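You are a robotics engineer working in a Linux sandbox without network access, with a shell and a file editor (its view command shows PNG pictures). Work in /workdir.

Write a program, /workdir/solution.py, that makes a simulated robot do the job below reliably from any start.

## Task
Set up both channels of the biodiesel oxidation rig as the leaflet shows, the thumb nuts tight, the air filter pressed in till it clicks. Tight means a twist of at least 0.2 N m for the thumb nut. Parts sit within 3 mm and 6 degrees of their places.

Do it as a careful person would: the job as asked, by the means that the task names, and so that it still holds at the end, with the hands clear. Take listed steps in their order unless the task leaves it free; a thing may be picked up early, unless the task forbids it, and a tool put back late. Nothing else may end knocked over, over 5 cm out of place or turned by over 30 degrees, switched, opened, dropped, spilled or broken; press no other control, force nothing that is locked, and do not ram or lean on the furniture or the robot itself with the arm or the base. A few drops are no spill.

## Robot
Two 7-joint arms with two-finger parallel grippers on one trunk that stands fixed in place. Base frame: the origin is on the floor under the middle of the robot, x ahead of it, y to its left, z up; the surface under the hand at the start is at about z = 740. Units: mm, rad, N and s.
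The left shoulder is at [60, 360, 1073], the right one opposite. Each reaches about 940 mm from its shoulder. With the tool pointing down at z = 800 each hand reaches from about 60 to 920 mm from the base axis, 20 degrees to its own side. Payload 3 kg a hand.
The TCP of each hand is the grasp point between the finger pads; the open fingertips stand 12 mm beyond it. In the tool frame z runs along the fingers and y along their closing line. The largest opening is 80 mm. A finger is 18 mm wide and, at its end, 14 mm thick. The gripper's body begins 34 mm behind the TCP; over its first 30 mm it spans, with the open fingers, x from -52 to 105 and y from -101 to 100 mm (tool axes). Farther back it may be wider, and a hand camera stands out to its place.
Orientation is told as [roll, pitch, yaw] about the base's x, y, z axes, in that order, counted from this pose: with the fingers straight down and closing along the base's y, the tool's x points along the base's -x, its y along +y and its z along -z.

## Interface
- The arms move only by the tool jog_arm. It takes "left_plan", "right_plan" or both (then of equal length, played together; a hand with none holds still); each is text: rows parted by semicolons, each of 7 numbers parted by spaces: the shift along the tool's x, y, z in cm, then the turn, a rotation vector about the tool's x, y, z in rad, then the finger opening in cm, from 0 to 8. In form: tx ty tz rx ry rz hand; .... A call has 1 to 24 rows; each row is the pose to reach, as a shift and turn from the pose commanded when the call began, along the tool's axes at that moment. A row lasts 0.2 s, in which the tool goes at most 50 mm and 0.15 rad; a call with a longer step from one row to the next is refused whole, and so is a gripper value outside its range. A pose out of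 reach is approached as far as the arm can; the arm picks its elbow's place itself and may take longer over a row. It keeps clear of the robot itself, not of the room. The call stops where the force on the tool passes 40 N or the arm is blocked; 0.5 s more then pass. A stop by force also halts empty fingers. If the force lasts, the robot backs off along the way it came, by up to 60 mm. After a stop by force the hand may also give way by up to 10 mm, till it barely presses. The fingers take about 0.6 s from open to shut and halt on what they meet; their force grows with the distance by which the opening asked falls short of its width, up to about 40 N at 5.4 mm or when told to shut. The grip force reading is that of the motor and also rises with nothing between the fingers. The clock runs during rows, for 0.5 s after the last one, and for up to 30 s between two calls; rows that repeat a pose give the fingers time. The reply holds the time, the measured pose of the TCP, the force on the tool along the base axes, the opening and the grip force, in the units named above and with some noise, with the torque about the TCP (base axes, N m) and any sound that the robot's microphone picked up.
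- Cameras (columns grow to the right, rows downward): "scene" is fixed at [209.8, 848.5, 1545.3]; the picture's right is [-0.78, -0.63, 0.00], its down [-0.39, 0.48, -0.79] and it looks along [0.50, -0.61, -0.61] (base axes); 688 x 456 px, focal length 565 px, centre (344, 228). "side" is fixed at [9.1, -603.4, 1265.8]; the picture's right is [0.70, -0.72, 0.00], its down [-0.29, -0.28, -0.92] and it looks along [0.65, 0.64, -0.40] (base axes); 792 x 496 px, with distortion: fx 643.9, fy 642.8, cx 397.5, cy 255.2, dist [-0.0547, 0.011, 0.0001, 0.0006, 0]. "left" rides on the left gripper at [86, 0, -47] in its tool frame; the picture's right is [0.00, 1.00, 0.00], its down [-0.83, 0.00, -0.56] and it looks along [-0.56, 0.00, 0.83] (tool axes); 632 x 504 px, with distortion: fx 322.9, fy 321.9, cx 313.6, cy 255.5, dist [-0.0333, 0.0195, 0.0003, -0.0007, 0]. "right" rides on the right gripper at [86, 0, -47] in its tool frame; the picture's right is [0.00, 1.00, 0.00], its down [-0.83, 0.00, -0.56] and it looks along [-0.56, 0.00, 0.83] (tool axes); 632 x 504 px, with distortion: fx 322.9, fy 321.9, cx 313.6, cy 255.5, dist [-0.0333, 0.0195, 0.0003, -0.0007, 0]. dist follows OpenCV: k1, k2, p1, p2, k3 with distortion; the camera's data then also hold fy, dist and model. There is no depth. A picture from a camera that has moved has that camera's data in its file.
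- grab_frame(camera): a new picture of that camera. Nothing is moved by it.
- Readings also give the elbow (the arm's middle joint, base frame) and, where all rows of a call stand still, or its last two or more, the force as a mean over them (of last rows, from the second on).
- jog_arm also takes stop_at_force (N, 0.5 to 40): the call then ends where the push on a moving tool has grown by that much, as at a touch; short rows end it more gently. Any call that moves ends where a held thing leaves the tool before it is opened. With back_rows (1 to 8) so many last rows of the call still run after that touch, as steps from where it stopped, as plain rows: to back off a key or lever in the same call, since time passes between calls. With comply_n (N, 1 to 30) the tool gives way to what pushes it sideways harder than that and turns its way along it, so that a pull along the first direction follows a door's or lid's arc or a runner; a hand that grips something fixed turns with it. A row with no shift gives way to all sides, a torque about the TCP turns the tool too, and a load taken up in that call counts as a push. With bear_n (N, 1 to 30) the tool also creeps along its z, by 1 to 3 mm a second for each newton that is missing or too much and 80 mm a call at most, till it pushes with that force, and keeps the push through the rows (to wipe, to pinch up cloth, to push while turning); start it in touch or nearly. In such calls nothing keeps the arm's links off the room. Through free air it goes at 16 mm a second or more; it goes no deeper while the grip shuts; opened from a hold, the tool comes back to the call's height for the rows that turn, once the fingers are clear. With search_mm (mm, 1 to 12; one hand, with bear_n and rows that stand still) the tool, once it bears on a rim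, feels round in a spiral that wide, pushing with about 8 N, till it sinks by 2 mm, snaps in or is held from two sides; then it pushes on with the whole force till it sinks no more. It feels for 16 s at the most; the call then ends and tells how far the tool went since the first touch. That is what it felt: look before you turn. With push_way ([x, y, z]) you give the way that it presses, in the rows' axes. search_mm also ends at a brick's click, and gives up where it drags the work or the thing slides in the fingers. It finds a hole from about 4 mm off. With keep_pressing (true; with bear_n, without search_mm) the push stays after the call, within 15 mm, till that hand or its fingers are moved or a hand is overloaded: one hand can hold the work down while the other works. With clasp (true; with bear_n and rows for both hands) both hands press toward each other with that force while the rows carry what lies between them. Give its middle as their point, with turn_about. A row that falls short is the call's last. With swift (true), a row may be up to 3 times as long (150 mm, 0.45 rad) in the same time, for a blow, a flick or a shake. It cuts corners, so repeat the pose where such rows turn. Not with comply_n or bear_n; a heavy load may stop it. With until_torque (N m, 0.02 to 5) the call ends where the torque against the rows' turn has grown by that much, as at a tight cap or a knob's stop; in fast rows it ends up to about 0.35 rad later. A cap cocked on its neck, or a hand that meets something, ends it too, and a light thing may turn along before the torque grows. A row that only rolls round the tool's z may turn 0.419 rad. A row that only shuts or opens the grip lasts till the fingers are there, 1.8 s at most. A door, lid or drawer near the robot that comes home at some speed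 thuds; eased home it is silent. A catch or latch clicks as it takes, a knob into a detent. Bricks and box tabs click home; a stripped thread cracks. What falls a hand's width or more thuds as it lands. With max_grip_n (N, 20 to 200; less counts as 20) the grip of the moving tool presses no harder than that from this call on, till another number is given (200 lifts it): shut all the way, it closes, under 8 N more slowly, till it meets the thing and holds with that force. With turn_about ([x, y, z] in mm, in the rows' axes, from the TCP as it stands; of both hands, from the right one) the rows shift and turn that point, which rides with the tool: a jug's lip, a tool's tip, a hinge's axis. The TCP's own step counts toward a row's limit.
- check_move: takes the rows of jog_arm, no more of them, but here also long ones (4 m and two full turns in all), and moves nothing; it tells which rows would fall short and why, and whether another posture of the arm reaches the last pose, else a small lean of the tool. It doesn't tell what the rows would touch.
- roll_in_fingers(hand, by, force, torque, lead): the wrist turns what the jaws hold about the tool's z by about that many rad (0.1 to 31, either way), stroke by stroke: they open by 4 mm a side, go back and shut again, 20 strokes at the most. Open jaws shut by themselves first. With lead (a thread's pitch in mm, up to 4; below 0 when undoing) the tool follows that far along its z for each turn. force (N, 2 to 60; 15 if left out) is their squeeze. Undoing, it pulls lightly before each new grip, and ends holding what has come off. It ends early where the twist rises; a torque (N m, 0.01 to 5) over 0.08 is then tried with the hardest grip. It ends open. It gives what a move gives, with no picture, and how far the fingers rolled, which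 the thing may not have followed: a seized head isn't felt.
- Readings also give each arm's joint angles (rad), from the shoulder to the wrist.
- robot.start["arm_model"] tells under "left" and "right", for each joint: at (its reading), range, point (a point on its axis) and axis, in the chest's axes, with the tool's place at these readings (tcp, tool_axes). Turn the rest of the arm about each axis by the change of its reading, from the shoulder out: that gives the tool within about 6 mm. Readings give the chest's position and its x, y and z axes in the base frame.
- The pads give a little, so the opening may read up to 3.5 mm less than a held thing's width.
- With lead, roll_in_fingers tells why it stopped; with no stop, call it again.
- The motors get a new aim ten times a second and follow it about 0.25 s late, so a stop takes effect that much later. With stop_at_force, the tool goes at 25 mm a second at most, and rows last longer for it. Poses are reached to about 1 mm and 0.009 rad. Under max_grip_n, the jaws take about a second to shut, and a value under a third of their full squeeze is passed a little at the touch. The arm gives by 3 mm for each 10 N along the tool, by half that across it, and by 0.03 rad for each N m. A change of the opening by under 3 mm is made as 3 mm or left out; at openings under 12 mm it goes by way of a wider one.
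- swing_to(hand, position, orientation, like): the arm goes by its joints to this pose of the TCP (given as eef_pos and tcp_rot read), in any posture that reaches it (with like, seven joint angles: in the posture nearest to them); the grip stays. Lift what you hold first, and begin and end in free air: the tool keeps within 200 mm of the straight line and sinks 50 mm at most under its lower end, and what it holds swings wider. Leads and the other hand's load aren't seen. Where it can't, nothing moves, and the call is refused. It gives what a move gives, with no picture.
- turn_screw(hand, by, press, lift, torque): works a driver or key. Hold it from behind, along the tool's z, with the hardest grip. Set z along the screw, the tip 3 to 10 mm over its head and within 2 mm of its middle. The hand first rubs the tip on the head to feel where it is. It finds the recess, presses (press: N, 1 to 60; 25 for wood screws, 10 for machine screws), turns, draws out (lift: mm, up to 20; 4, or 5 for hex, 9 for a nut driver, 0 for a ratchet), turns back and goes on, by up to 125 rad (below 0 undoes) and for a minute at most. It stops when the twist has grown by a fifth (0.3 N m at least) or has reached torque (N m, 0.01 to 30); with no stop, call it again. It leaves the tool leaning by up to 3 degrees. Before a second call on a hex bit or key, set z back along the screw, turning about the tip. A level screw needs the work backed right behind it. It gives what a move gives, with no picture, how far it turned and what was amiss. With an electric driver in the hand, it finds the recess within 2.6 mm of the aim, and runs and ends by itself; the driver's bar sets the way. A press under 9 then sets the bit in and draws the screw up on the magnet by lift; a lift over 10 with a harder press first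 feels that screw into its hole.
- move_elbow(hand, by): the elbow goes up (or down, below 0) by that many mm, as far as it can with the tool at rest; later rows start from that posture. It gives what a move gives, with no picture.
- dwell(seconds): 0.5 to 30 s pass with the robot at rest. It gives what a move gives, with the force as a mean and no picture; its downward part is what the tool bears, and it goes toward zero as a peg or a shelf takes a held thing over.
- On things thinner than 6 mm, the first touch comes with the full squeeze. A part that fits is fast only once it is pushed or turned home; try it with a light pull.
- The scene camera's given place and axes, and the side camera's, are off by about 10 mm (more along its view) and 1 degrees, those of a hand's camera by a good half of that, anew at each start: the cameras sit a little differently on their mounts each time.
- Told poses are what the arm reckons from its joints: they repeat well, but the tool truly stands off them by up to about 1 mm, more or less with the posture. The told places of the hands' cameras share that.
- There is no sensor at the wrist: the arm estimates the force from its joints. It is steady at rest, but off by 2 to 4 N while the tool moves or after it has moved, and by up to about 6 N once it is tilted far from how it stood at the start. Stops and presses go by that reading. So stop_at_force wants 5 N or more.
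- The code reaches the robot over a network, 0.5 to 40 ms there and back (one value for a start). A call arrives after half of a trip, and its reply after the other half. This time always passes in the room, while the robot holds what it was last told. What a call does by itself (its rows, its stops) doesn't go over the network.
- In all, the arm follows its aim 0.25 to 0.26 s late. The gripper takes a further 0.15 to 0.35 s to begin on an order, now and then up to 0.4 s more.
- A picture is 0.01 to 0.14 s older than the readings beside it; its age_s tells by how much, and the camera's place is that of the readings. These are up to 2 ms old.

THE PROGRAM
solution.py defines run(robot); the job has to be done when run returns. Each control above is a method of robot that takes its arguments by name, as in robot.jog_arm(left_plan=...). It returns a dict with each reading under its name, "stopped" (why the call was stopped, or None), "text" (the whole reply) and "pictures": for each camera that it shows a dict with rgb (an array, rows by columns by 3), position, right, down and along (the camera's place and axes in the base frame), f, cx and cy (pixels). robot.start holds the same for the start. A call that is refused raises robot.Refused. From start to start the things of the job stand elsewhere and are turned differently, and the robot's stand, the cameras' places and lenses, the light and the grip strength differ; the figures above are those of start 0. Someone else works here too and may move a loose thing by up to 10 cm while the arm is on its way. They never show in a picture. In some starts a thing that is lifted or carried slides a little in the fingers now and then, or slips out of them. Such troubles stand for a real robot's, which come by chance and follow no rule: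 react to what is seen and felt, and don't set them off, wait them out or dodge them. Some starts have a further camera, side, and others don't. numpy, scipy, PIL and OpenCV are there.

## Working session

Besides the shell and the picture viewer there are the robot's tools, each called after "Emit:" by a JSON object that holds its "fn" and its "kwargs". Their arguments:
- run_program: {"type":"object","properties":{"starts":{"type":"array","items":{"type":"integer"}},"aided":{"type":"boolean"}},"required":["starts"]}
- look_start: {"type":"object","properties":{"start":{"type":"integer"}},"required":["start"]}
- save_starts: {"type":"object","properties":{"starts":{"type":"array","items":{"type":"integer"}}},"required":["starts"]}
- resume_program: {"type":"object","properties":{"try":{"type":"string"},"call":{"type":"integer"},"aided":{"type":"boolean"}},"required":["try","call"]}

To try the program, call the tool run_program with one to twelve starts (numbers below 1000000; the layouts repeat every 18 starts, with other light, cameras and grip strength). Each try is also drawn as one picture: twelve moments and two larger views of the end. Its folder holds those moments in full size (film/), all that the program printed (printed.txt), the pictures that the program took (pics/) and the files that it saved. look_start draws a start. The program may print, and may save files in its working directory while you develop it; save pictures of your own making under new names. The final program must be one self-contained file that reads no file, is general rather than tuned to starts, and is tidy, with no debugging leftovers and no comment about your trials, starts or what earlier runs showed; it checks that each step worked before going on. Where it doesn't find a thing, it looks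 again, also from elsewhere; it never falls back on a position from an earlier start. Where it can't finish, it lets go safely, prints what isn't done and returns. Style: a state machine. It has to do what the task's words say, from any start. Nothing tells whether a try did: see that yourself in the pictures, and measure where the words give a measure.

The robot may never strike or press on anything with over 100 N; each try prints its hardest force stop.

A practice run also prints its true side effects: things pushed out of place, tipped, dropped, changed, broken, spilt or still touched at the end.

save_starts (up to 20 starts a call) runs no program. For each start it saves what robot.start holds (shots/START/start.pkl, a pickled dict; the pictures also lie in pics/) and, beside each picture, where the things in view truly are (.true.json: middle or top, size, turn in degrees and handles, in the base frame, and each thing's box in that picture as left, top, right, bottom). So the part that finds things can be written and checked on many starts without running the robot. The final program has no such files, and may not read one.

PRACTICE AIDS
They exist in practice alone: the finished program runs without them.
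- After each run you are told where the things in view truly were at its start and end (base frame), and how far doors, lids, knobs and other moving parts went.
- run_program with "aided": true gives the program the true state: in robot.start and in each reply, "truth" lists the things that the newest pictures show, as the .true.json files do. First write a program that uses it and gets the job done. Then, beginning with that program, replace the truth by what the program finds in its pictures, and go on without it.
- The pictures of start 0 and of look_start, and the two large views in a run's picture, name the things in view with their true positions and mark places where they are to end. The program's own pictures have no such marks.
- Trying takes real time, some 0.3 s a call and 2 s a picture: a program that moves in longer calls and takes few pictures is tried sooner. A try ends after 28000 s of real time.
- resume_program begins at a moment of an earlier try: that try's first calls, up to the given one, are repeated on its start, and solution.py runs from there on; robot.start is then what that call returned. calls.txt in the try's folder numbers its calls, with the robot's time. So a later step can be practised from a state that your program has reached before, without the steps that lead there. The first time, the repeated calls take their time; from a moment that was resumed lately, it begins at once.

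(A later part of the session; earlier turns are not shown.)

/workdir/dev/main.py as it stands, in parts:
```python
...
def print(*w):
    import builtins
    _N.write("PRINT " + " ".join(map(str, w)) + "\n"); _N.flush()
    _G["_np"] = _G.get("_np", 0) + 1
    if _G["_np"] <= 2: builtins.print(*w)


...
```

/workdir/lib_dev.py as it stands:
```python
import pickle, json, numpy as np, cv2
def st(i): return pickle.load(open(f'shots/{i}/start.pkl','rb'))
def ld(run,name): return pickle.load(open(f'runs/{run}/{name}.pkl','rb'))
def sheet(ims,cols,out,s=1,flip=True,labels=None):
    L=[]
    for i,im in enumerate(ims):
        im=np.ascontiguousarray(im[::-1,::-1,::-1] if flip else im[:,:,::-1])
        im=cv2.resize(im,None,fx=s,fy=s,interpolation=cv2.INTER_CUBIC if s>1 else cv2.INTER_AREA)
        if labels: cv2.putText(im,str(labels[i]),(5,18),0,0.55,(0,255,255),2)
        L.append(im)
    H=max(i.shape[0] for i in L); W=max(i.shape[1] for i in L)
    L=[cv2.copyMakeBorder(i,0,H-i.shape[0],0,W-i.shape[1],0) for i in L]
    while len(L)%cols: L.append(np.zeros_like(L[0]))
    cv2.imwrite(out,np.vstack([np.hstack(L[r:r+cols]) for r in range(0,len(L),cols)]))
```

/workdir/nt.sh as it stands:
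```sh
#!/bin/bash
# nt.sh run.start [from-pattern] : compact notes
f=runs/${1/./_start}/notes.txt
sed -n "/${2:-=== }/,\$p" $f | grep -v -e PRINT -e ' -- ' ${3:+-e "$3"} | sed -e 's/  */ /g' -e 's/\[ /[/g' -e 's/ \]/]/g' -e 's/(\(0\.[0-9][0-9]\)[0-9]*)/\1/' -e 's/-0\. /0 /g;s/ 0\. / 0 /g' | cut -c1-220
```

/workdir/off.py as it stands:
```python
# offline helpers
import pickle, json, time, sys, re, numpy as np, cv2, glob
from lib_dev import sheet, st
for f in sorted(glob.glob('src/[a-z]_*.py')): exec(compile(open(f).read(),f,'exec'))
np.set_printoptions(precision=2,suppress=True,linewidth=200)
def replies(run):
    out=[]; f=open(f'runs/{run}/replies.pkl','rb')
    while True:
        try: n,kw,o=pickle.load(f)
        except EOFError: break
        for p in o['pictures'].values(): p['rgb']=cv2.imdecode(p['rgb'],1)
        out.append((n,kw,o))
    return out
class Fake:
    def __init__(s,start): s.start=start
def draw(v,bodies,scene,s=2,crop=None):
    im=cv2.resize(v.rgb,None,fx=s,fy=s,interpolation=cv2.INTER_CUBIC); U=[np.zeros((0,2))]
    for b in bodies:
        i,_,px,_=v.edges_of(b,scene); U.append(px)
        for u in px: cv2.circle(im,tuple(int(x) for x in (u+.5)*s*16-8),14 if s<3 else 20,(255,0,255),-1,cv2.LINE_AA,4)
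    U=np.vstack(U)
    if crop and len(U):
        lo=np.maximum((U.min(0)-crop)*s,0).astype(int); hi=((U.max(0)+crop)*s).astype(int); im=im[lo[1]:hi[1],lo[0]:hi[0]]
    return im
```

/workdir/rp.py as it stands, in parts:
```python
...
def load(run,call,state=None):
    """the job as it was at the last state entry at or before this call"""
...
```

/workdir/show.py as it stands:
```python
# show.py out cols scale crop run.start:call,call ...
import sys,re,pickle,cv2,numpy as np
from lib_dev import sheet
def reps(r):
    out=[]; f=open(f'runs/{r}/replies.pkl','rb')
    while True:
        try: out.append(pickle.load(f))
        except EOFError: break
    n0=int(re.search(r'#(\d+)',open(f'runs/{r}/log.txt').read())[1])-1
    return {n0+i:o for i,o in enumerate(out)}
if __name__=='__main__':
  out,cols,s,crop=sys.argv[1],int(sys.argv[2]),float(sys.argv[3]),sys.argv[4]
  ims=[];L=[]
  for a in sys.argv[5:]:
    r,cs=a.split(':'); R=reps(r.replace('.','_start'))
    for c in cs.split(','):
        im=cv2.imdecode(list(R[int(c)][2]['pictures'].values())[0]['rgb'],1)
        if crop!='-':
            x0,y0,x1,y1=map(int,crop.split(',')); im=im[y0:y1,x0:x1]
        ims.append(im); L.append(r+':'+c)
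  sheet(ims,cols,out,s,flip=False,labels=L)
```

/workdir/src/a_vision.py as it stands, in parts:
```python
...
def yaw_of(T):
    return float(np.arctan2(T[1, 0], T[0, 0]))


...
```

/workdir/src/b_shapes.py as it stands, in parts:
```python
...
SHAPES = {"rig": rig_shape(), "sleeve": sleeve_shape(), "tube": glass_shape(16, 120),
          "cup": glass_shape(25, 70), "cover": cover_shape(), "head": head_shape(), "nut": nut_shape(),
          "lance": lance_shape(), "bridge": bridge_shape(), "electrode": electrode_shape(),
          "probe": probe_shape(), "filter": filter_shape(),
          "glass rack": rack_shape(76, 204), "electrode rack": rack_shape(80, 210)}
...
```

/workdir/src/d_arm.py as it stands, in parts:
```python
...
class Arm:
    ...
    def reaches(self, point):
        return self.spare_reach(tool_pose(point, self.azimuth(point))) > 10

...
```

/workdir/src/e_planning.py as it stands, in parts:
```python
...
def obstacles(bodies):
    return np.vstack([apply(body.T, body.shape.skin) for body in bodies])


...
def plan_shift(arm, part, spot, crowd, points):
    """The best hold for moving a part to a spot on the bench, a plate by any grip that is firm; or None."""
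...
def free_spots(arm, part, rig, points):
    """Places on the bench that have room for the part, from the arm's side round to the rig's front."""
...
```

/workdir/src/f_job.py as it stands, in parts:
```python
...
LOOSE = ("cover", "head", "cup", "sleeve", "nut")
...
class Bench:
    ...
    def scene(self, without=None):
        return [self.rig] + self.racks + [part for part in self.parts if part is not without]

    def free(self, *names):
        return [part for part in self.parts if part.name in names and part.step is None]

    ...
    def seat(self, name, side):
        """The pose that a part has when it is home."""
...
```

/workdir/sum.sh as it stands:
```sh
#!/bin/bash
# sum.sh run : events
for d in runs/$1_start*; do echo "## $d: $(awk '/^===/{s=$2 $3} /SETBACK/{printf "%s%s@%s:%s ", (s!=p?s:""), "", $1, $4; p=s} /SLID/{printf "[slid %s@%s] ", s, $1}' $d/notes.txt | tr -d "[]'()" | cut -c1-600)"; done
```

Emit:
{"fn": "run_program", "kwargs": {"starts": [0,3,8,12]}}

```text
start 0: the program ran to its end; ended at 204 s after 133 calls; force stops 7, the hardest at 49 N; side effects: none; picture: runs/017_start0/film.png
truly, at the start (base frame, mm): heat sleeve middle [668.0, 232.0, 769.0], turned -104.0 degrees; reaction tube middle [775.0, 407.0, 806.0], turned -90.0 degrees; measuring cup middle [609.0, 402.0, 775.0], turned -86.0 degrees; cup cover middle [580.0, 318.0, 752.0], turned -95.0 degrees; tube head middle [568.0, 178.0, 747.0], turned 124.0 degrees; air lance middle [780.0, 300.0, 817.0], turned 0.0 degrees; electrode middle [757.0, -160.0, 788.0], turned -90.0 degrees; vapour bridge middle [807.0, -190.0, 796.0], turned -90.0 degrees; heat sleeve middle [686.0, -180.0, 769.0], turned -109.0 degrees; reaction tube middle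 [775.0, 347.0, 806.0], turned -90.0 degrees; measuring cup middle [596.0, -307.0, 775.0], turned -93.0 degrees; cup cover middle [591.0, -207.0, 752.0], turned 109.0 degrees; tube head middle [605.0, -97.0, 747.0], turned -49.0 degrees; air lance middle [780.0, 258.0, 817.0], turned 0.0 degrees; electrode middle [757.0, -210.0, 788.0], turned -90.0 degrees; vapour bridge middle [807.0, -290.0, 796.0], turned -90.0 degrees
truly, at the end (base frame, mm): heat sleeve middle [668.0, 232.0, 769.0], turned -104.0 degrees; reaction tube middle [775.0, 407.0, 806.0], turned -90.0 degrees; measuring cup middle [609.0, 402.0, 775.0], turned -86.0 degrees; cup cover middle [580.0, 318.0, 752.0], turned -95.0 degrees; tube head middle [568.0, 178.0, 747.0], turned 124.0 degrees; air lance middle [780.0, 300.0, 817.0], turned 0.0 degrees; electrode middle [757.0, -160.0, 788.0], turned -90.0 degrees; vapour bridge middle [807.0, -190.0, 796.0], turned -90.0 degrees; heat sleeve middle [686.0, -180.0, 769.0], turned -109.0 degrees; reaction tube middle [775.0, 347.0, 806.0], turned -90.0 degrees; measuring cup middle [596.0, -307.0, 775.0], turned -93.0 degrees; cup cover middle [591.0, -207.0, 752.0], turned 109.0 degrees; tube head middle [605.0, -97.0, 747.0], turned -49.0 degrees; air lance middle [780.0, 258.0, 817.0], turned 0.0 degrees; electrode middle [757.0, -210.0, 788.0], turned -90.0 degrees; vapour bridge middle [807.0, -290.0, 796.0], turned -90.0 degrees
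Not done: the air filter
Not done: the temperature probe

start 3: the program ran to its end; ended at 902 s after 483 calls; force stops 0; side effects: none; picture: runs/017_start3/film.png
truly, at the start (base frame, mm): heat sleeve middle [680.0, 238.0, 769.0], turned -102.0 degrees; reaction tube middle [775.0, 407.0, 806.0], turned -90.0 degrees; measuring cup middle [643.0, 427.0, 775.0], turned -82.0 degrees; cup cover middle [585.0, 276.0, 752.0], turned -104.0 degrees; tube head middle [558.0, 165.0, 747.0], turned 98.0 degrees; air lance middle [780.0, 300.0, 817.0], turned 0.0 degrees; electrode middle [757.0, -160.0, 788.0], turned -90.0 degrees; vapour bridge middle [807.0, -190.0, 796.0], turned -90.0 degrees; heat sleeve middle [679.0, -149.0, 769.0], turned -83.0 degrees; reaction tube middle [775.0, 347.0, 806.0], turned -90.0 degrees; measuring cup middle [649.0, -310.0, 775.0], turned -93.0 degrees; cup cover middle [598.0, -186.0, 752.0], turned 85.0 degrees; tube head middle [606.0, -71.0, 747.0], turned -83.0 degrees; air lance middle [780.0, 258.0, 817.0], turned 0.0 degrees; electrode middle [757.0, -210.0, 788.0], turned -90.0 degrees; vapour bridge middle [807.0, -290.0, 796.0], turned -90.0 degrees
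truly, at the end (base frame, mm): heat sleeve middle [724.0, 8.0, 779.0], turned -105.0 degrees; reaction tube middle [725.0, 92.0, 813.0], turned 151.0 degrees; measuring cup middle [724.0, 167.0, 830.0], turned -141.0 degrees; cup cover middle [726.0, -56.0, 870.0], turned 91.0 degrees; tube head middle [558.0, 165.0, 747.0], turned 98.0 degrees; air lance middle [780.0, 300.0, 817.0], turned 0.0 degrees; electrode middle [757.0, -160.0, 788.0], turned -90.0 degrees; vapour bridge middle [807.0, -190.0, 796.0], turned -90.0 degrees; heat sleeve middle [725.0, 92.0, 779.0], turned -116.0 degrees; reaction tube middle [724.0, 8.0, 813.0], turned -75.0 degrees; measuring cup middle [726.0, -67.0, 830.0], turned -21.0 degrees; cup cover middle [681.0, -142.0, 752.0], turned 110.0 degrees; tube head middle [566.0, -167.0, 747.0], turned 90.0 degrees; air lance middle [780.0, 258.0, 817.0], turned 0.0 degrees; electrode middle [757.0, -210.0, 788.0], turned -90.0 degrees; vapour bridge middle [807.0, -290.0, 796.0], turned -90.0 degrees
Not done: the cup cover of channel A
Not done: the tube head of channel A

start 8: the program ran to its end; ended at 1143 s after 611 calls; force stops 0; side effects: none; picture: runs/017_start8/film.png
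truly, at the start (base frame, mm): heat sleeve middle [662.0, 283.0, 769.0], turned -84.0 degrees; reaction tube middle [775.0, 407.0, 806.0], turned -90.0 degrees; measuring cup middle [573.0, 399.0, 775.0], turned -94.0 degrees; cup cover middle [573.0, 296.0, 752.0], turned -97.0 degrees; tube head middle [591.0, 185.0, 747.0], turned 107.0 degrees; air lance middle [780.0, 300.0, 817.0], turned 0.0 degrees; electrode middle [757.0, -160.0, 788.0], turned -90.0 degrees; vapour bridge middle [807.0, -190.0, 796.0], turned -90.0 degrees; heat sleeve middle [667.0, -194.0, 769.0], turned -105.0 degrees; reaction tube middle [775.0, 347.0, 806.0], turned -90.0 degrees; measuring cup middle [663.0, -295.0, 775.0], turned -63.0 degrees; cup cover middle [584.0, -197.0, 752.0], turned 106.0 degrees; tube head middle [554.0, -49.0, 747.0], turned -91.0 degrees; air lance middle [780.0, 258.0, 817.0], turned 0.0 degrees; electrode middle [757.0, -210.0, 788.0], turned -90.0 degrees; vapour bridge middle [807.0, -290.0, 796.0], turned -90.0 degrees
truly, at the end (base frame, mm): heat sleeve middle [725.0, 92.0, 779.0], turned 109.0 degrees; reaction tube middle [725.0, 92.0, 813.0], turned 155.0 degrees; measuring cup middle [726.0, 167.0, 830.0], turned -175.0 degrees; cup cover middle [726.0, 156.0, 870.0], turned -91.0 degrees; tube head middle [725.0, 104.0, 874.0], turned 90.0 degrees; air lance middle [750.0, 85.0, 850.0], turned 1.0 degrees; electrode middle [727.0, 176.0, 857.0], turned -67.0 degrees; vapour bridge middle [726.0, 126.0, 895.0], turned 89.0 degrees; heat sleeve middle [725.0, 8.0, 779.0], turned -58.0 degrees; reaction tube middle [725.0, 8.0, 813.0], turned -75.0 degrees; measuring cup middle [725.0, -67.0, 830.0], turned -17.0 degrees; cup cover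 middle [725.0, -56.0, 870.0], turned 89.0 degrees; tube head middle [726.0, -5.0, 874.0], turned -90.0 degrees; air lance middle [750.0, 15.0, 850.0], turned 0.0 degrees; electrode middle [725.0, -77.0, 857.0], turned -40.0 degrees; vapour bridge middle [726.0, -27.0, 895.0], turned 90.0 degrees

start 12: the program ran to its end; ended at 1011 s after 550 calls; force stops 0; side effects: none; picture: runs/017_start12/film.png
truly, at the start (base frame, mm): heat sleeve middle [673.0, 236.0, 769.0], turned -55.0 degrees; reaction tube middle [775.0, 407.0, 806.0], turned -90.0 degrees; measuring cup middle [694.0, 429.0, 775.0], turned -86.0 degrees; cup cover middle [647.0, 340.0, 752.0], turned -94.0 degrees; tube head middle [569.0, 184.0, 747.0], turned 83.0 degrees; air lance middle [780.0, 300.0, 817.0], turned 0.0 degrees; electrode middle [757.0, -160.0, 788.0], turned -90.0 degrees; vapour bridge middle [807.0, -190.0, 796.0], turned -90.0 degrees; heat sleeve middle [664.0, -209.0, 769.0], turned -100.0 degrees; reaction tube middle [775.0, 347.0, 806.0], turned -90.0 degrees; measuring cup middle [652.0, -292.0, 775.0], turned -91.0 degrees; cup cover middle [574.0, -178.0, 752.0], turned 101.0 degrees; tube head middle [562.0, -84.0, 747.0], turned -99.0 degrees; air lance middle [780.0, 258.0, 817.0], turned 0.0 degrees; electrode middle [757.0, -210.0, 788.0], turned -90.0 degrees; vapour bridge middle [807.0, -290.0, 796.0], turned -90.0 degrees
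truly, at the end (base frame, mm): heat sleeve middle [725.0, 92.0, 779.0], turned 175.0 degrees; reaction tube middle [725.0, 8.0, 813.0], turned -158.0 degrees; measuring cup middle [725.0, 167.0, 830.0], turned -143.0 degrees; cup cover middle [725.0, 156.0, 870.0], turned -90.0 degrees; tube head middle [726.0, 105.0, 874.0], turned 90.0 degrees; air lance middle [751.0, 85.0, 850.0], turned 0.0 degrees; electrode middle [725.0, 176.0, 857.0], turned -71.0 degrees; vapour bridge middle [725.0, 127.0, 895.0], turned -90.0 degrees; heat sleeve middle [725.0, 8.0, 779.0], turned 102.0 degrees; reaction tube middle [726.0, 92.0, 813.0], turned -137.0 degrees; measuring cup middle [725.0, -67.0, 830.0], turned -27.0 degrees; cup cover middle [725.0, -56.0, 870.0], turned 90.0 degrees; tube head middle [725.0, -4.0, 874.0], turned -91.0 degrees; air lance middle [750.0, 15.0, 850.0], turned -1.0 degrees; electrode middle [725.0, -76.0, 857.0], turned -34.0 degrees; vapour bridge middle [725.0, -26.0, 895.0], turned -90.0 degrees
```

```bash
cd /workdir && ./sum.sh 017; echo; ./nt.sh 017.0 "=== " "look" | grep -v -e " try " -e refit | cut -c1-230 | head -70
```

```text
## runs/017_start0: filter,0@38:recover @38:search @51:approach @54:search @90:press @97:press @104:press @111:press @118:press @125:press @132:press 
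## runs/017_start12: filter,0@38:recover @38:search slid filter,0@53 probe,0@87:recover @87:search sleeve,-1@132:recover @132:search tube,-1@193:recover @193:search cup,-1@264:recover @264:search cover,-1@304:recover @304:search @316:choose head,1@358:choose head,-1@382:choose nut,-1@407:recover @407:search bridge,-1@508:recover @508:search @541:carry slid bridge,-1@546 
## runs/017_start3: filter,0@37:recover @37:search probe,0@86:recover @86:search slid probe,0@113 sleeve,-1@126:recover @126:search @155:recover @155:search sleeve,1@198:choose tube,1@237:recover @237:search cup,-1@295:recover @295:search cover,-1@340:recover @340:search slid cover,-1@353 cover,1@373:choose @383:choose @394:choose @405:choose @416:choose @427:choose @438:choose @449:choose @460:choose @471:choose @482:choose 
## runs/017_start8: filter,0@37:recover @37:search probe,0@88:recover @88:search @101:approach @104:search slid probe,0@131 sleeve,1@162:recover @162:search slid sleeve,1@177 @191:choose slid sleeve,1@200 tube,1@233:recover @233:search cup,1@276:recover @276:search cup,-1@316:recover @316:search cover,-1@342:recover @342:search slid cover,1@369 head,1@385:choose @400:reseat slid head,-1@420 slid head,-1@423 nut,-1@440:recover @440:search electrode,-1@514:recover @514:search bridge,1@561:recover @561:search 

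=== [('filter', 0)] call 26 t=38
 26 plan filter right seat 0.96 [755.45 -322.6 831.86] 0.04 [775.32 47.51 852.86] -2.32 0.16
 28 located 0.77 [-0.26 0.02 0 1.09 1.39 -0.]
 30 down True [-0.31 0.65 0.24 0 0 -0.]
 31 gap 20.60 [-0.1 -0.7 -1.7]
 32 gripped [0.82] [112.] [0.11 0.15 0.01 -1.95 2.5 0.15] [-0.72 0.09 -0.24]
 36 TOPPLE filter [676.57 -387.69 740.] -2.20 6
 38 SETBACK 1 recover
 38 SETBACK 2 search
 40 search ['filter'] [676.57 -387.69 762.86]
 42 search ['filter'] [676.57 -387.69 762.86]
 44 search ['filter'] [676.57 -387.69 762.86]
 44 fallen filter False 0.92 (([675.37, -391.22, 751.1]), 1.5816175359142004)
=== [('filter', 0)] call 44 t=76
 44 plan filter right over 2.88 [676.73 -392.49 759.65] -2.19 [676.73 -392.49 759.65] -2.19 0.21
 46 located 0.95 [-0.22 0.16 -0.16 -3.05 12.65 0.04]
 48 down True [-0.22 0.08 0.62 0 0 0.]
 49 gap 0.00 [0.6 -1.5 -0.7]
 51 SETBACK 3 approach
 54 located 0.00 [0.01 -0.17 -7.5 0 0 -0.]
 54 SETBACK 4 search
 56 search ['filter'] [675.27 -390.95 751.26]
 58 search ['filter'] [675.27 -390.95 751.26]
 60 search ['filter'] [675.27 -390.95 751.26]
 60 fallen filter False 0.72 (([627.96, -475.88, 750.78]), 1.5416368353430943)
=== [('filter', 0)] call 60 t=103
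 60 plan filter right over 8.56 [628. -475.63 753.88] 1.27 [628. -475.63 753.88] 1.27 0.01
 62 located 0.67 [0.16 -0.51 1.86 -4.97 -5.55 -0.23]
 64 down True [-0.64 -0.07 -0.16 0 0 0.]
 65 gap 20.40 [0.2 -0.6 -0.6]
 66 gripped [0.49] [91.] [0.04 -0.08 0.01 -9.58 3.08 -4.04] [-31.52 0.1 2.52]
 68 in hand 0.39 0.43 [0.07 -0.03 0.12 0.02 1.57 0.2] [0.02 0 0.26 0.01 -0.28 0.07] 
 68 taker seat 9.79 [-31.45 0.07 2.69 1.7 0.77 1.73] -0.72 -1.10 0.00
 70 offered [1.87 0.3 -2.65 2.28 0.17 0.07]
 72 down True [0.28 -0.04 -0.14 0 0 0.]
 73 gap 19.90 [1.4 -1.5 2.5]
 74 gripped [0.48] [87.] [-0.06 0.04 -0.12 -6.36 -2.23 0.07] [-0.48 0.21 0.06]
 79 in hand 0.55 0.62 [0.06 0.02 0.08 -0.45 -1.17 -0.04] [-0.03 0.03 0.52 -0.37 -2.91 -0.03] 
 80 hover [-0.29 0.11 15.26]
 81 lowered False [-0.09 0.01 7.76] [2.6 0.1 1.6]
 85 check 0.70 156.00 [-0.72 -0.26 4.16 -2.29 -2. 0.]
 87 touched [0.36 -0.09 13.07] [0.4 -0.2 0.7] 
 88 pressed [2.66 -1.19 13.47] [-2.6 2.3 28.2] 
 89 pressed harder [4.46 -1.98 13.37] [1.3 0.1 5.4] 
 90 SETBACK 5 press
 92 check 0.73 156.00 [-0.6 -0.35 4.14 -0.27 -1.91 0.01]
 94 touched [0. -0.5 13.09] [2. -0.3 1.4] 
 95 pressed [2.71 -1.99 13.19] [-1.6 1. 28.4] 
 96 pressed harder [3.5 -1.29 13.19] [1. 0.9 5.5] 
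 97 SETBACK 6 press
 99 check 0.70 156.00 [-0.65 -0.24 4.16 -0.72 -1.77 0.]
 101 touched [0.19 -0.53 12.95] [2. -1.5 1.5] 
 102 pressed [2.69 -1.43 12.95] [-1.6 0.7 28.3] 
 103 pressed harder [4.39 -1.23 13.15] [0.6 -0.7 4.6] 
 104 SETBACK 7 press
 106 check 0.73 156.00 [-0.55 -0.32 4.16 -0.14 -2.2 0.01]
 108 touched [0.71 -0.03 13.28] [0.9 -0.4 2.2] 
 109 pressed [3.11 -1.43 13.28] [-0.6 2.7 29.2] 
 110 pressed harder [4.31 -1.13 13.38] [1.7 -0.7 5.9] 
 111 SETBACK 8 press
 113 check 0.73 156.00 [-0.52 -0.29 4.11 -0.01 -0.94 0.]
 115 touched [0.45 0.28 13.37] [0. -0.5 1.6] 
 116 pressed [2.25 -1.02 13.37] [-1.8 2.9 28.6] 
 117 pressed harder [4.45 -1.12 13.47] [0.8 -0.6 5.5] 
 118 SETBACK 9 press
 120 check 0.74 156.00 [-0.57 -0.17 4.56 -1.79 -2.78 0.01]
 122 touched [-0.04 -0.46 13.29] [0.6 -0.1 0.7] 
 123 pressed [2.26 -0.96 13.19] [-2. 1.3 28.4] 
 124 pressed harder [3.56 -1.06 13.59] [-0.1 1.4 4.4] 
 125 SETBACK 10 press
```

```bash
cd /workdir && grep " 60 .*try" runs/017_start0/notes.txt | cut -c1-120; ./nt.sh 017.3 "=== ..'cover', -1" "look" | grep -e plan -e TOPPLE -e fallen -e taker -e standing -e SLID | cut -c1-170 | head -12; echo; ./nt.sh 017.3 "=== ..'sleeve', -1" "look" | grep -v -e " try " -e refit -e down -e search | sed -n '6,24p' | cut -c1-200
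```

```text
  60   try 1 0.46 0.72 480.00 10.50 [ 627.96 -475.88  750.78] 1.54 1.27 0.53
  60   try 2 0.41 0.88 470.00 10.29 [ 631.01 -466.18  751.  ] 1.57 -1.88 0.29
  60   try 3 0.37 0.71 480.00 10.49 [ 627.98 -475.86  750.79] 1.54 1.27 0.53
  60   try 5 0.29 0.70 480.00 10.06 [ 627.93 -475.96  750.75] 1.55 1.26 0.52
  60   try 10 0.22 0.89 469.00 10.30 [ 631.02 -466.18  750.99] 1.57 -1.88 0.29
  60   try 25 0.14 0.71 480.00 10.42 [ 628.03 -475.91  750.76] 1.54 1.28 0.53
 327 plan cover right seat 6.32 [565.41 -213.36 756.5] -0.02 [723.04 -65.84 874.54] -1.58 0.00
 338 TOPPLE cover [617.6 -225.62 740.] -3.13 0
 343 standing cover 0.95 [682.76 -151.18 740. 0 0. 1.9] True
 343 standing nut 0.61 [716.29 -242.16 740. 0 0. 0.] False
 343 plan cover left seat 6.45 [586.96 288.28 756.54] 1.32 [723.04 -65.84 874.54] -1.58 0.00
 353 in hand 0.38 0.77 [-0.16 0 -0.26 0.09 -1.78 -1.78] [0.03 -0.22 0 -0.86 -47.92 -15.6] SLID
 361 plan head right aside 8.94 [603.73 -69.52 757.04] 0.11 [562.61 -165.66 757.04] 3.12 0.00
 373 plan head right aside 9.58 [563.47 -178.04 757.] 1.67 [562.52 -177.71 757.04] 1.67 0.00
 383 plan head right aside 9.58 [562.69 -176.92 757.] 1.67 [562.52 -177.71 757.04] 1.67 0.00
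 394 plan head right aside 9.58 [562.28 -177.04 757.] 1.68 [562.52 -177.71 757.04] 1.67 0.00
 405 plan head right aside 9.58 [563.03 -177.11 757.] 1.68 [562.52 -177.71 757.04] 1.67 0.00
 416 plan head right aside 9.58 [562.86 -176.84 757.] 1.68 [562.52 -177.71 757.04] 1.67 0.00

 126 SETBACK 1 recover
 128 review cover 0.07 191.00
 128 standing cover 0.91 [565.41 -213.36 740. 0 0. 3.12] True
 132 in hole sleeve 0.13 [1.17 0.97 0.37 0 0.01 0.]
 132 fallen sleeve False 0.74 (([577.68, -135.4 , 768.14]), 3.1364306179905945)
=== [('sleeve', -1)] call 132 t=228
 132 plan sleeve right over 9.97 [577.66 -135.43 775.64] 0.37 [577.66 -135.43 775.64] 0.37 0.01
 134 located 0.71 [0.53 1.55 -0.1 32.17 -4.14 -0.35]
 134 standing sleeve 0.44 [611.45 -95.92 740. 0 0. 0.] False
 137 gap 39.60 [-1.5 0.3 -0.4]
 138 gripped [0.88] [51.] [0.11 -0.31 0.04 -0.2 -3.22 0.8] [0.2 0.25 39.24]
 140 in hand 0.95 0.93 [-0.02 -0.02 -0.01 -0.07 -0.66 -0.01] [0 -0.03 -0.03 -0.05 -1.22 -0.01] 
 140 taker seat 5.53 [0.16 0.23 39.23 -2.76 -1.5 -0.01] -0.58 1.09 0.00
 142 offered [0.86 -0.03 1.58 -4.39 -3.72 0.01]
 145 gap 45.20 [2.3 2.2 0.9]
 146 gripped [0.81] [115.] [0.45 0.57 -0.22 8.05 -0.05 11.43] [-0.2 0.26 0.16]
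 153 TOPPLE sleeve [680.92 530.13 740.] 1.79 2496
 155 SETBACK 3 recover
 159 review cup 0.48 278.00
```

```bash
cd /workdir && for s in 3 8 12; do echo "# $s"; grep -h -e TOPPLE -e " fallen " -e " over " -e " gap 0" -e SLID runs/017_start$s/notes.txt | sed -e 's/  */ /g' -e 's/\[ /[/g' | awk '/ over /{print $1,"over",$3,$4,"m"$6,"z"$9,"p"$NF; next} /TOPPLE/{print $1,$2,$3,$4; next} /fallen/{print $1,$2,$3,$4,substr($5,1,4); next} /SLID/{print $1,"SLID",$4,$5,$12,$13,$14,$15,$16,$17; next} {print $1,$2,$3}' | tr '\n' ';'; echo; done
```

```text
# 3
35 TOPPLE filter [637.38;43 fallen filter False 0.90;43 over filter right m7.09 z755.62] p0.20;84 TOPPLE probe [668.39;92 fallen probe False 0.88;92 over probe right m5.84 z755.59] p0.20;113 SLID 0.42 0.66 [-0.05 0.02 1.22 -0.72 -1.69 -0.01];132 fallen sleeve False 0.74;132 over sleeve right m9.97 z775.64] p0.01;153 TOPPLE sleeve [680.92;161 fallen sleeve False 0.77;175 over sleeve left m9.45 z761.57] p0.01;235 TOPPLE tube [700.3;243 fallen tube False 0.54;243 over tube left m8.29 z755.97] p0.01;293 TOPPLE cup [601.13;301 fallen cup False 0.58;301 over cup right m9.60 z764.85] p0.02;338 TOPPLE cover [617.6;353 SLID 0.38 0.77 [0.03 -0.22 -0. -0.86 -47.92 -15.6;
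# 8
35 TOPPLE filter [668.47;43 fallen filter False 0.89;43 over filter right m7.06 z755.28] p0.20;86 TOPPLE probe [629.6;94 fallen probe False 0.83;94 over probe right m5.44 z755.57] p0.20;99 gap 0.00;110 fallen probe False 0.80;110 over probe right m7.30 z753.75] p0.01;131 SLID 0.52 0.64 [0.76 0.08 -0.79 -1.11 25.28 0.14];160 TOPPLE sleeve [680.36;168 fallen sleeve False 0.82;168 over sleeve left m9.51 z760.61] p0.01;177 SLID 0.31 0.54 [2.26 0.01 0.25 -0. 30.1 -0.44];200 SLID 0.21 0.81 [0.01 -0.01 2.54 -0.16 -1.34 -0.;231 TOPPLE tube [625.33;239 fallen tube False 0.60;239 over tube left m9.63 z755.49] p0.01;274 TOPPLE cup [601.61;282 fallen cup False 0.66;282 over cup left m9.49 z764.57] p0.01;340 TOPPLE cover [607.79;369 SLID 0.39 0.74 [0.05 0.19 -0.24 0.74 -34.57 11.99];418 NO TOPPLE SPOT;420 SLID 0.45 0.71 [0.04 -0.02 1.41 0.04 -80.28 -3.69];423 SLID 0.36 0.69 [0.74 0.09 0.59 -0.21 -55.67 -0.6;438 TOPPLE lance [609.03;446 fallen lance False 0.70;446 over lance left m6.61 z753.72] p0.01;512 TOPPLE electrode [608.34;520 fallen electrode False 0.68;520 over electrode right m7.63 z753.91] p0.02;559 TOPPLE bridge [604.21;567 fallen bridge False 0.83;567 over bridge left m6.74 z753.67] p0.00;
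# 12
36 TOPPLE filter [615.21;44 fallen filter False 0.93;44 over filter right m6.58 z755.87] p0.20;53 SLID 0.43 0.67 ] [0.63 0.06 0.77 -0.05 32.37;85 TOPPLE probe [604.98;93 fallen probe False 0.81;93 over probe right m7.60 z753.79] p0.01;130 TOPPLE sleeve [611.98;138 fallen sleeve False 0.80;138 over sleeve right m8.11 z761.32] p0.20;191 TOPPLE tube [611.62;199 fallen tube False 0.69;212 over tube left m9.66 z755.52] p0.01;262 TOPPLE cup [628.76;270 fallen cup False 0.72;270 over cup right m9.25 z764.82] p0.01;364 NO TOPPLE SPOT;405 TOPPLE lance [607.79;413 fallen lance False 0.75;413 over lance left m7.22 z754.12] p0.01;460 NO TOPPLE SPOT;506 TOPPLE bridge [600.96;514 fallen bridge False 0.78;514 over bridge right m7.32 z753.69] p0.00;546 SLID 0.38 0.71 [-0.73 -0.04 -2.68 0.29 174.17 -0.96];
```

```bash
cd /workdir && cat > o19.py <<'EOF'
from rp import *
job=load('017.3',361,'choose'); b=job.bench
for p in b.parts:
    if p.step is None and p.name in LOOSE: print(p.name,p.T[:3,3].round(),round(yaw_of(p.T),2))
print(SHAPES['rig'].lo,SHAPES['rig'].hi)
part=job.part=b.free('cover')[0]; pts=obstacles(b.scene(part)); seat=b.seat('cover',1)
for arm in job.arms.values():
    S=list(free_spots(arm,part,b.rig.T,pts)); print(arm.name,[tuple(s[:2,3].round().astype(int).tolist()) for s in S if all(a.reaches(s[:3,3]) for a in job.arms.values())])
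    print(plan_shift(arm,part,S[0],pts,pts))
EOF
python3 o19.py; python3 show.py v/a.png 2 1 - 017.3:343 017.12:538,540,546
```

```text
head [602. -57. 740.] -1.45
head [559. 155. 740.] 1.7
nut [579.  10. 740.] 0.0
nut [625.  63. 740.] 0.0
cover [ 683. -151.  740.] 1.9
[ -60. -153.    0.] [ 70.  153.  152.3]
left []
None
right [(603, -178), (563, -178), (602, -208), (562, -208), (562, -238)]
None
```

```bash
cd /workdir && ./nt.sh 017.12 "=== ..'bridge', -1" "look" | grep -v -e " try " -e refit -e down -e "search " | sed -n '9,44p' | cut -c1-200;  ./nt.sh 017.8 "=== ..'head', 1" "look" | grep -v -e " try " -e refit -e down -e "search " | sed -n '6,40p' | cut -c1-170
```

```text
 514 standing nut 0.58 [717.52 -246.28 740. 0 0. 0.] False
 514 fallen bridge False 0.78 (([598.32, -341.07, 745.67]), 1.5597719338003921)
=== [('bridge', -1)] call 514 t=939
 514 plan bridge right over 7.32 [589.89 -334.33 753.69] -0.67 [589.89 -334.33 753.69] -0.67 0.00
 516 located 0.76 [-0.14 -0.06 -0.37 0.63 -1.9 0.76]
 519 gap 64.60 [0.2 -0.1 2.7]
 520 gripped [0.76] [153.] [0.75 0.02 -0.33 3.34 -9.51 -4.59] [-34.91 -0.24 8.38]
 523 in hand 0.71 0.72 [-0.1 0.07 0.08 -0.91 -4.19 1.82] [-0.1 0.03 0.2 -0.68 -7.28 1.8] 
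 523 taker seat 9.04 [-35.05 -0.23 8.31 -1.2 1.19 -1.22] -3.13 -1.58 0.00
 526 offered [-2.81 -0.16 3.71 4.16 1.23 -1.37]
 529 gap 12.00 [-2.1 0.6 1.4]
 530 gripped [0.57] [46.] [0.09 0.11 -0.07 0.3 -0.28 -0.07] [0.05 0.1 -0.48]
 535 in hand 0.56 0.60 [0.03 -0.01 0 -0.2 0.46 0.5] [0.01 -0.01 -1.91 -0.2 -0.59 0.71] 
 536 hover [-0.41 0.2 17.26]
 537 lowered True [0.09 0.39 10.56] [-0.2 0.8 -0.3]
 538 in hand 0.64 0.66 [-0.01 -0.07 -0.01 0.54 -0.02 -2.11] [0 -0.08 -2.31 0.36 0.4 -1.7] 
 539 searched [2.43 -2.1 -6.06] [-0.9 1.1 0.5] stopped in row 2 (left hand): it sank and bears again, or is held from two sides; the commanded pose is now the measured one
 539 lowered False [2.43 -2.1 -6.06] [-0.9 1.1 0.5]
 540 in hand 0.41 0.43 [0. -0.01 0 -0.02 -0.06 -0.1] [0.07 0.05 -3.01 -0.74 549.86 2.61] 
 541 SETBACK 3 carry
 543 in hand 0.33 0.43 [-0.02 -0.03 -0.02 0.06 -0.22 -0.26] [0.01 -0.06 -2.97 0.01 0.75 -0.51] 
 544 hover [-0.23 0.45 18.57]
 545 lowered False [0.6 -0.46 -4.93] [-0.1 1. 1.7]
 546 in hand 0.38 0.71 [0.02 0.01 0.01 -0.09 0.09 0.37] [-0.73 -0.04 -2.68 0.29 174.17 -0.96] SLID
 549 check 0.78 58.00 [-0.16 -0.03 -1.46 -3.24 -1.24 12.28]
=== [] call 549 t=1008
 385 SETBACK 1 choose
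=== [('head', 1)] call 385 t=711
 385 plan head left seat 5.90 [606.8 278.5 757.] -1.34 [725.56 90.54 882.77] -1.33 0.00
 387 located 0.91 [0.3 -1.67 0 0. 0 31.48]
 390 gap 36.60 [-0.8 0.2 1.9]
 391 gripped [0.81] [135.] [0.26 -0.04 -0.01 0 0. 5.31] [-0.61 0.22 -0.1]
 393 in hand 0.82 0.85 [0.1 0.05 0.1 -0.12 -4.58 0.47] [0 0.08 0.29 -0.04 -10.71 2.56] 
 394 hover [0.03 0.44 23.7]
 395 lowered True [0.33 -0.85 3.8] [-1.6 -1.7 0.7]
 396 in hand 0.86 0.82 [0.07 0.04 0.03 0.07 -3.96 2.35] [-0.03 0.09 0.31 -0.21 -23.21 5.07] 
 397 searched [1.1 -0.73 3.4] [0. -0.2 1.6] stopped in row 2 (left hand): it sank and bears again, or is held from two sides; the commanded pose is now the measured one
 400 check 0.76 153.00 [0.68 -0.65 3.06 2.63 10.11 19.55]
 400 SETBACK 2 reseat
 403 gap 36.60 [0.7 -0.5 3.9]
 404 gripped [0.89] [131.] [-0.08 0.21 0.27 -33.59 -3.44 5.08] [-0.72 0.27 0.44]
 405 lowered True [0.39 -0.2 3.7] [-2.2 0.9 2.7]
 406 in hand 0.88 0.80 [0.06 0.01 -0.05 0.23 -5.87 0.95] [-0.07 0.05 0.17 -0.08 -26.73 4.49] 
 407 searched [-0.84 0.12 -0.14] [0.6 0.6 1.] stopped in row 2 (left hand): it sank and bears again, or is held from two sides; the commanded pose is now the measured one
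 408 lowered True [-0.65 -0.32 -0.15] [-1.2 -1.4 1.5]
 411 check 0.90 150.00 [-0.19 0.5 -0.37 -4.02 -1.04 -7.64]
=== [('head', -1)] call 411 t=756
 411 plan head right seat 6.14 [555.28 -37.45 756.77] 1.31 [725.54 6.54 882.77] 1.33 0.00
 414 located 0.99 [0 -0.17 0 0. 0 3.51]
 417 gap 36.60 [-0.1 -1.7 0.2]
 418 gripped [0.85] [135.] [0.15 -0.57 -0.02 0 0. -2.58] [1.03 -0.12 0.68]
 418 NO TOPPLE SPOT
 420 in hand 0.45 0.71 [0.25 0.12 0.16 -0.14 -0.97 1.68] [0.04 -0.02 1.41 0.04 -80.28 -3.69] SLID
 421 hover [-0.63 -0.52 23.38]
 422 lowered True [-0.33 0.79 4.48] [-1.2 2.3 0.8]
 423 in hand 0.36 0.69 [0.13 0.2 0.03 -0.54 -2.01 3.46] [0.74 0.09 0.59 -0.21 -55.67 -0.6] SLID
 424 searched [0.5 2.31 -1.28] [2.3 0.2 0.6] stopped in row 2 (right hand): it sank and bears again, or is held from two sides; the commanded pose is now the measured one
 425 lowered True [0.29 2.03 -1.02] [1.1 -0.9 1.3]
 428 check 0.91 151.00 [-0.36 0.39 0 1.52 -2.6 -4.22]
=== [('nut', -1)] call 428 t=793
 428 plan lance left seat 7.54 [781.11 256.39 886.68] 0.00 [750.75 13.72 918.27] -0.01 0.00
```

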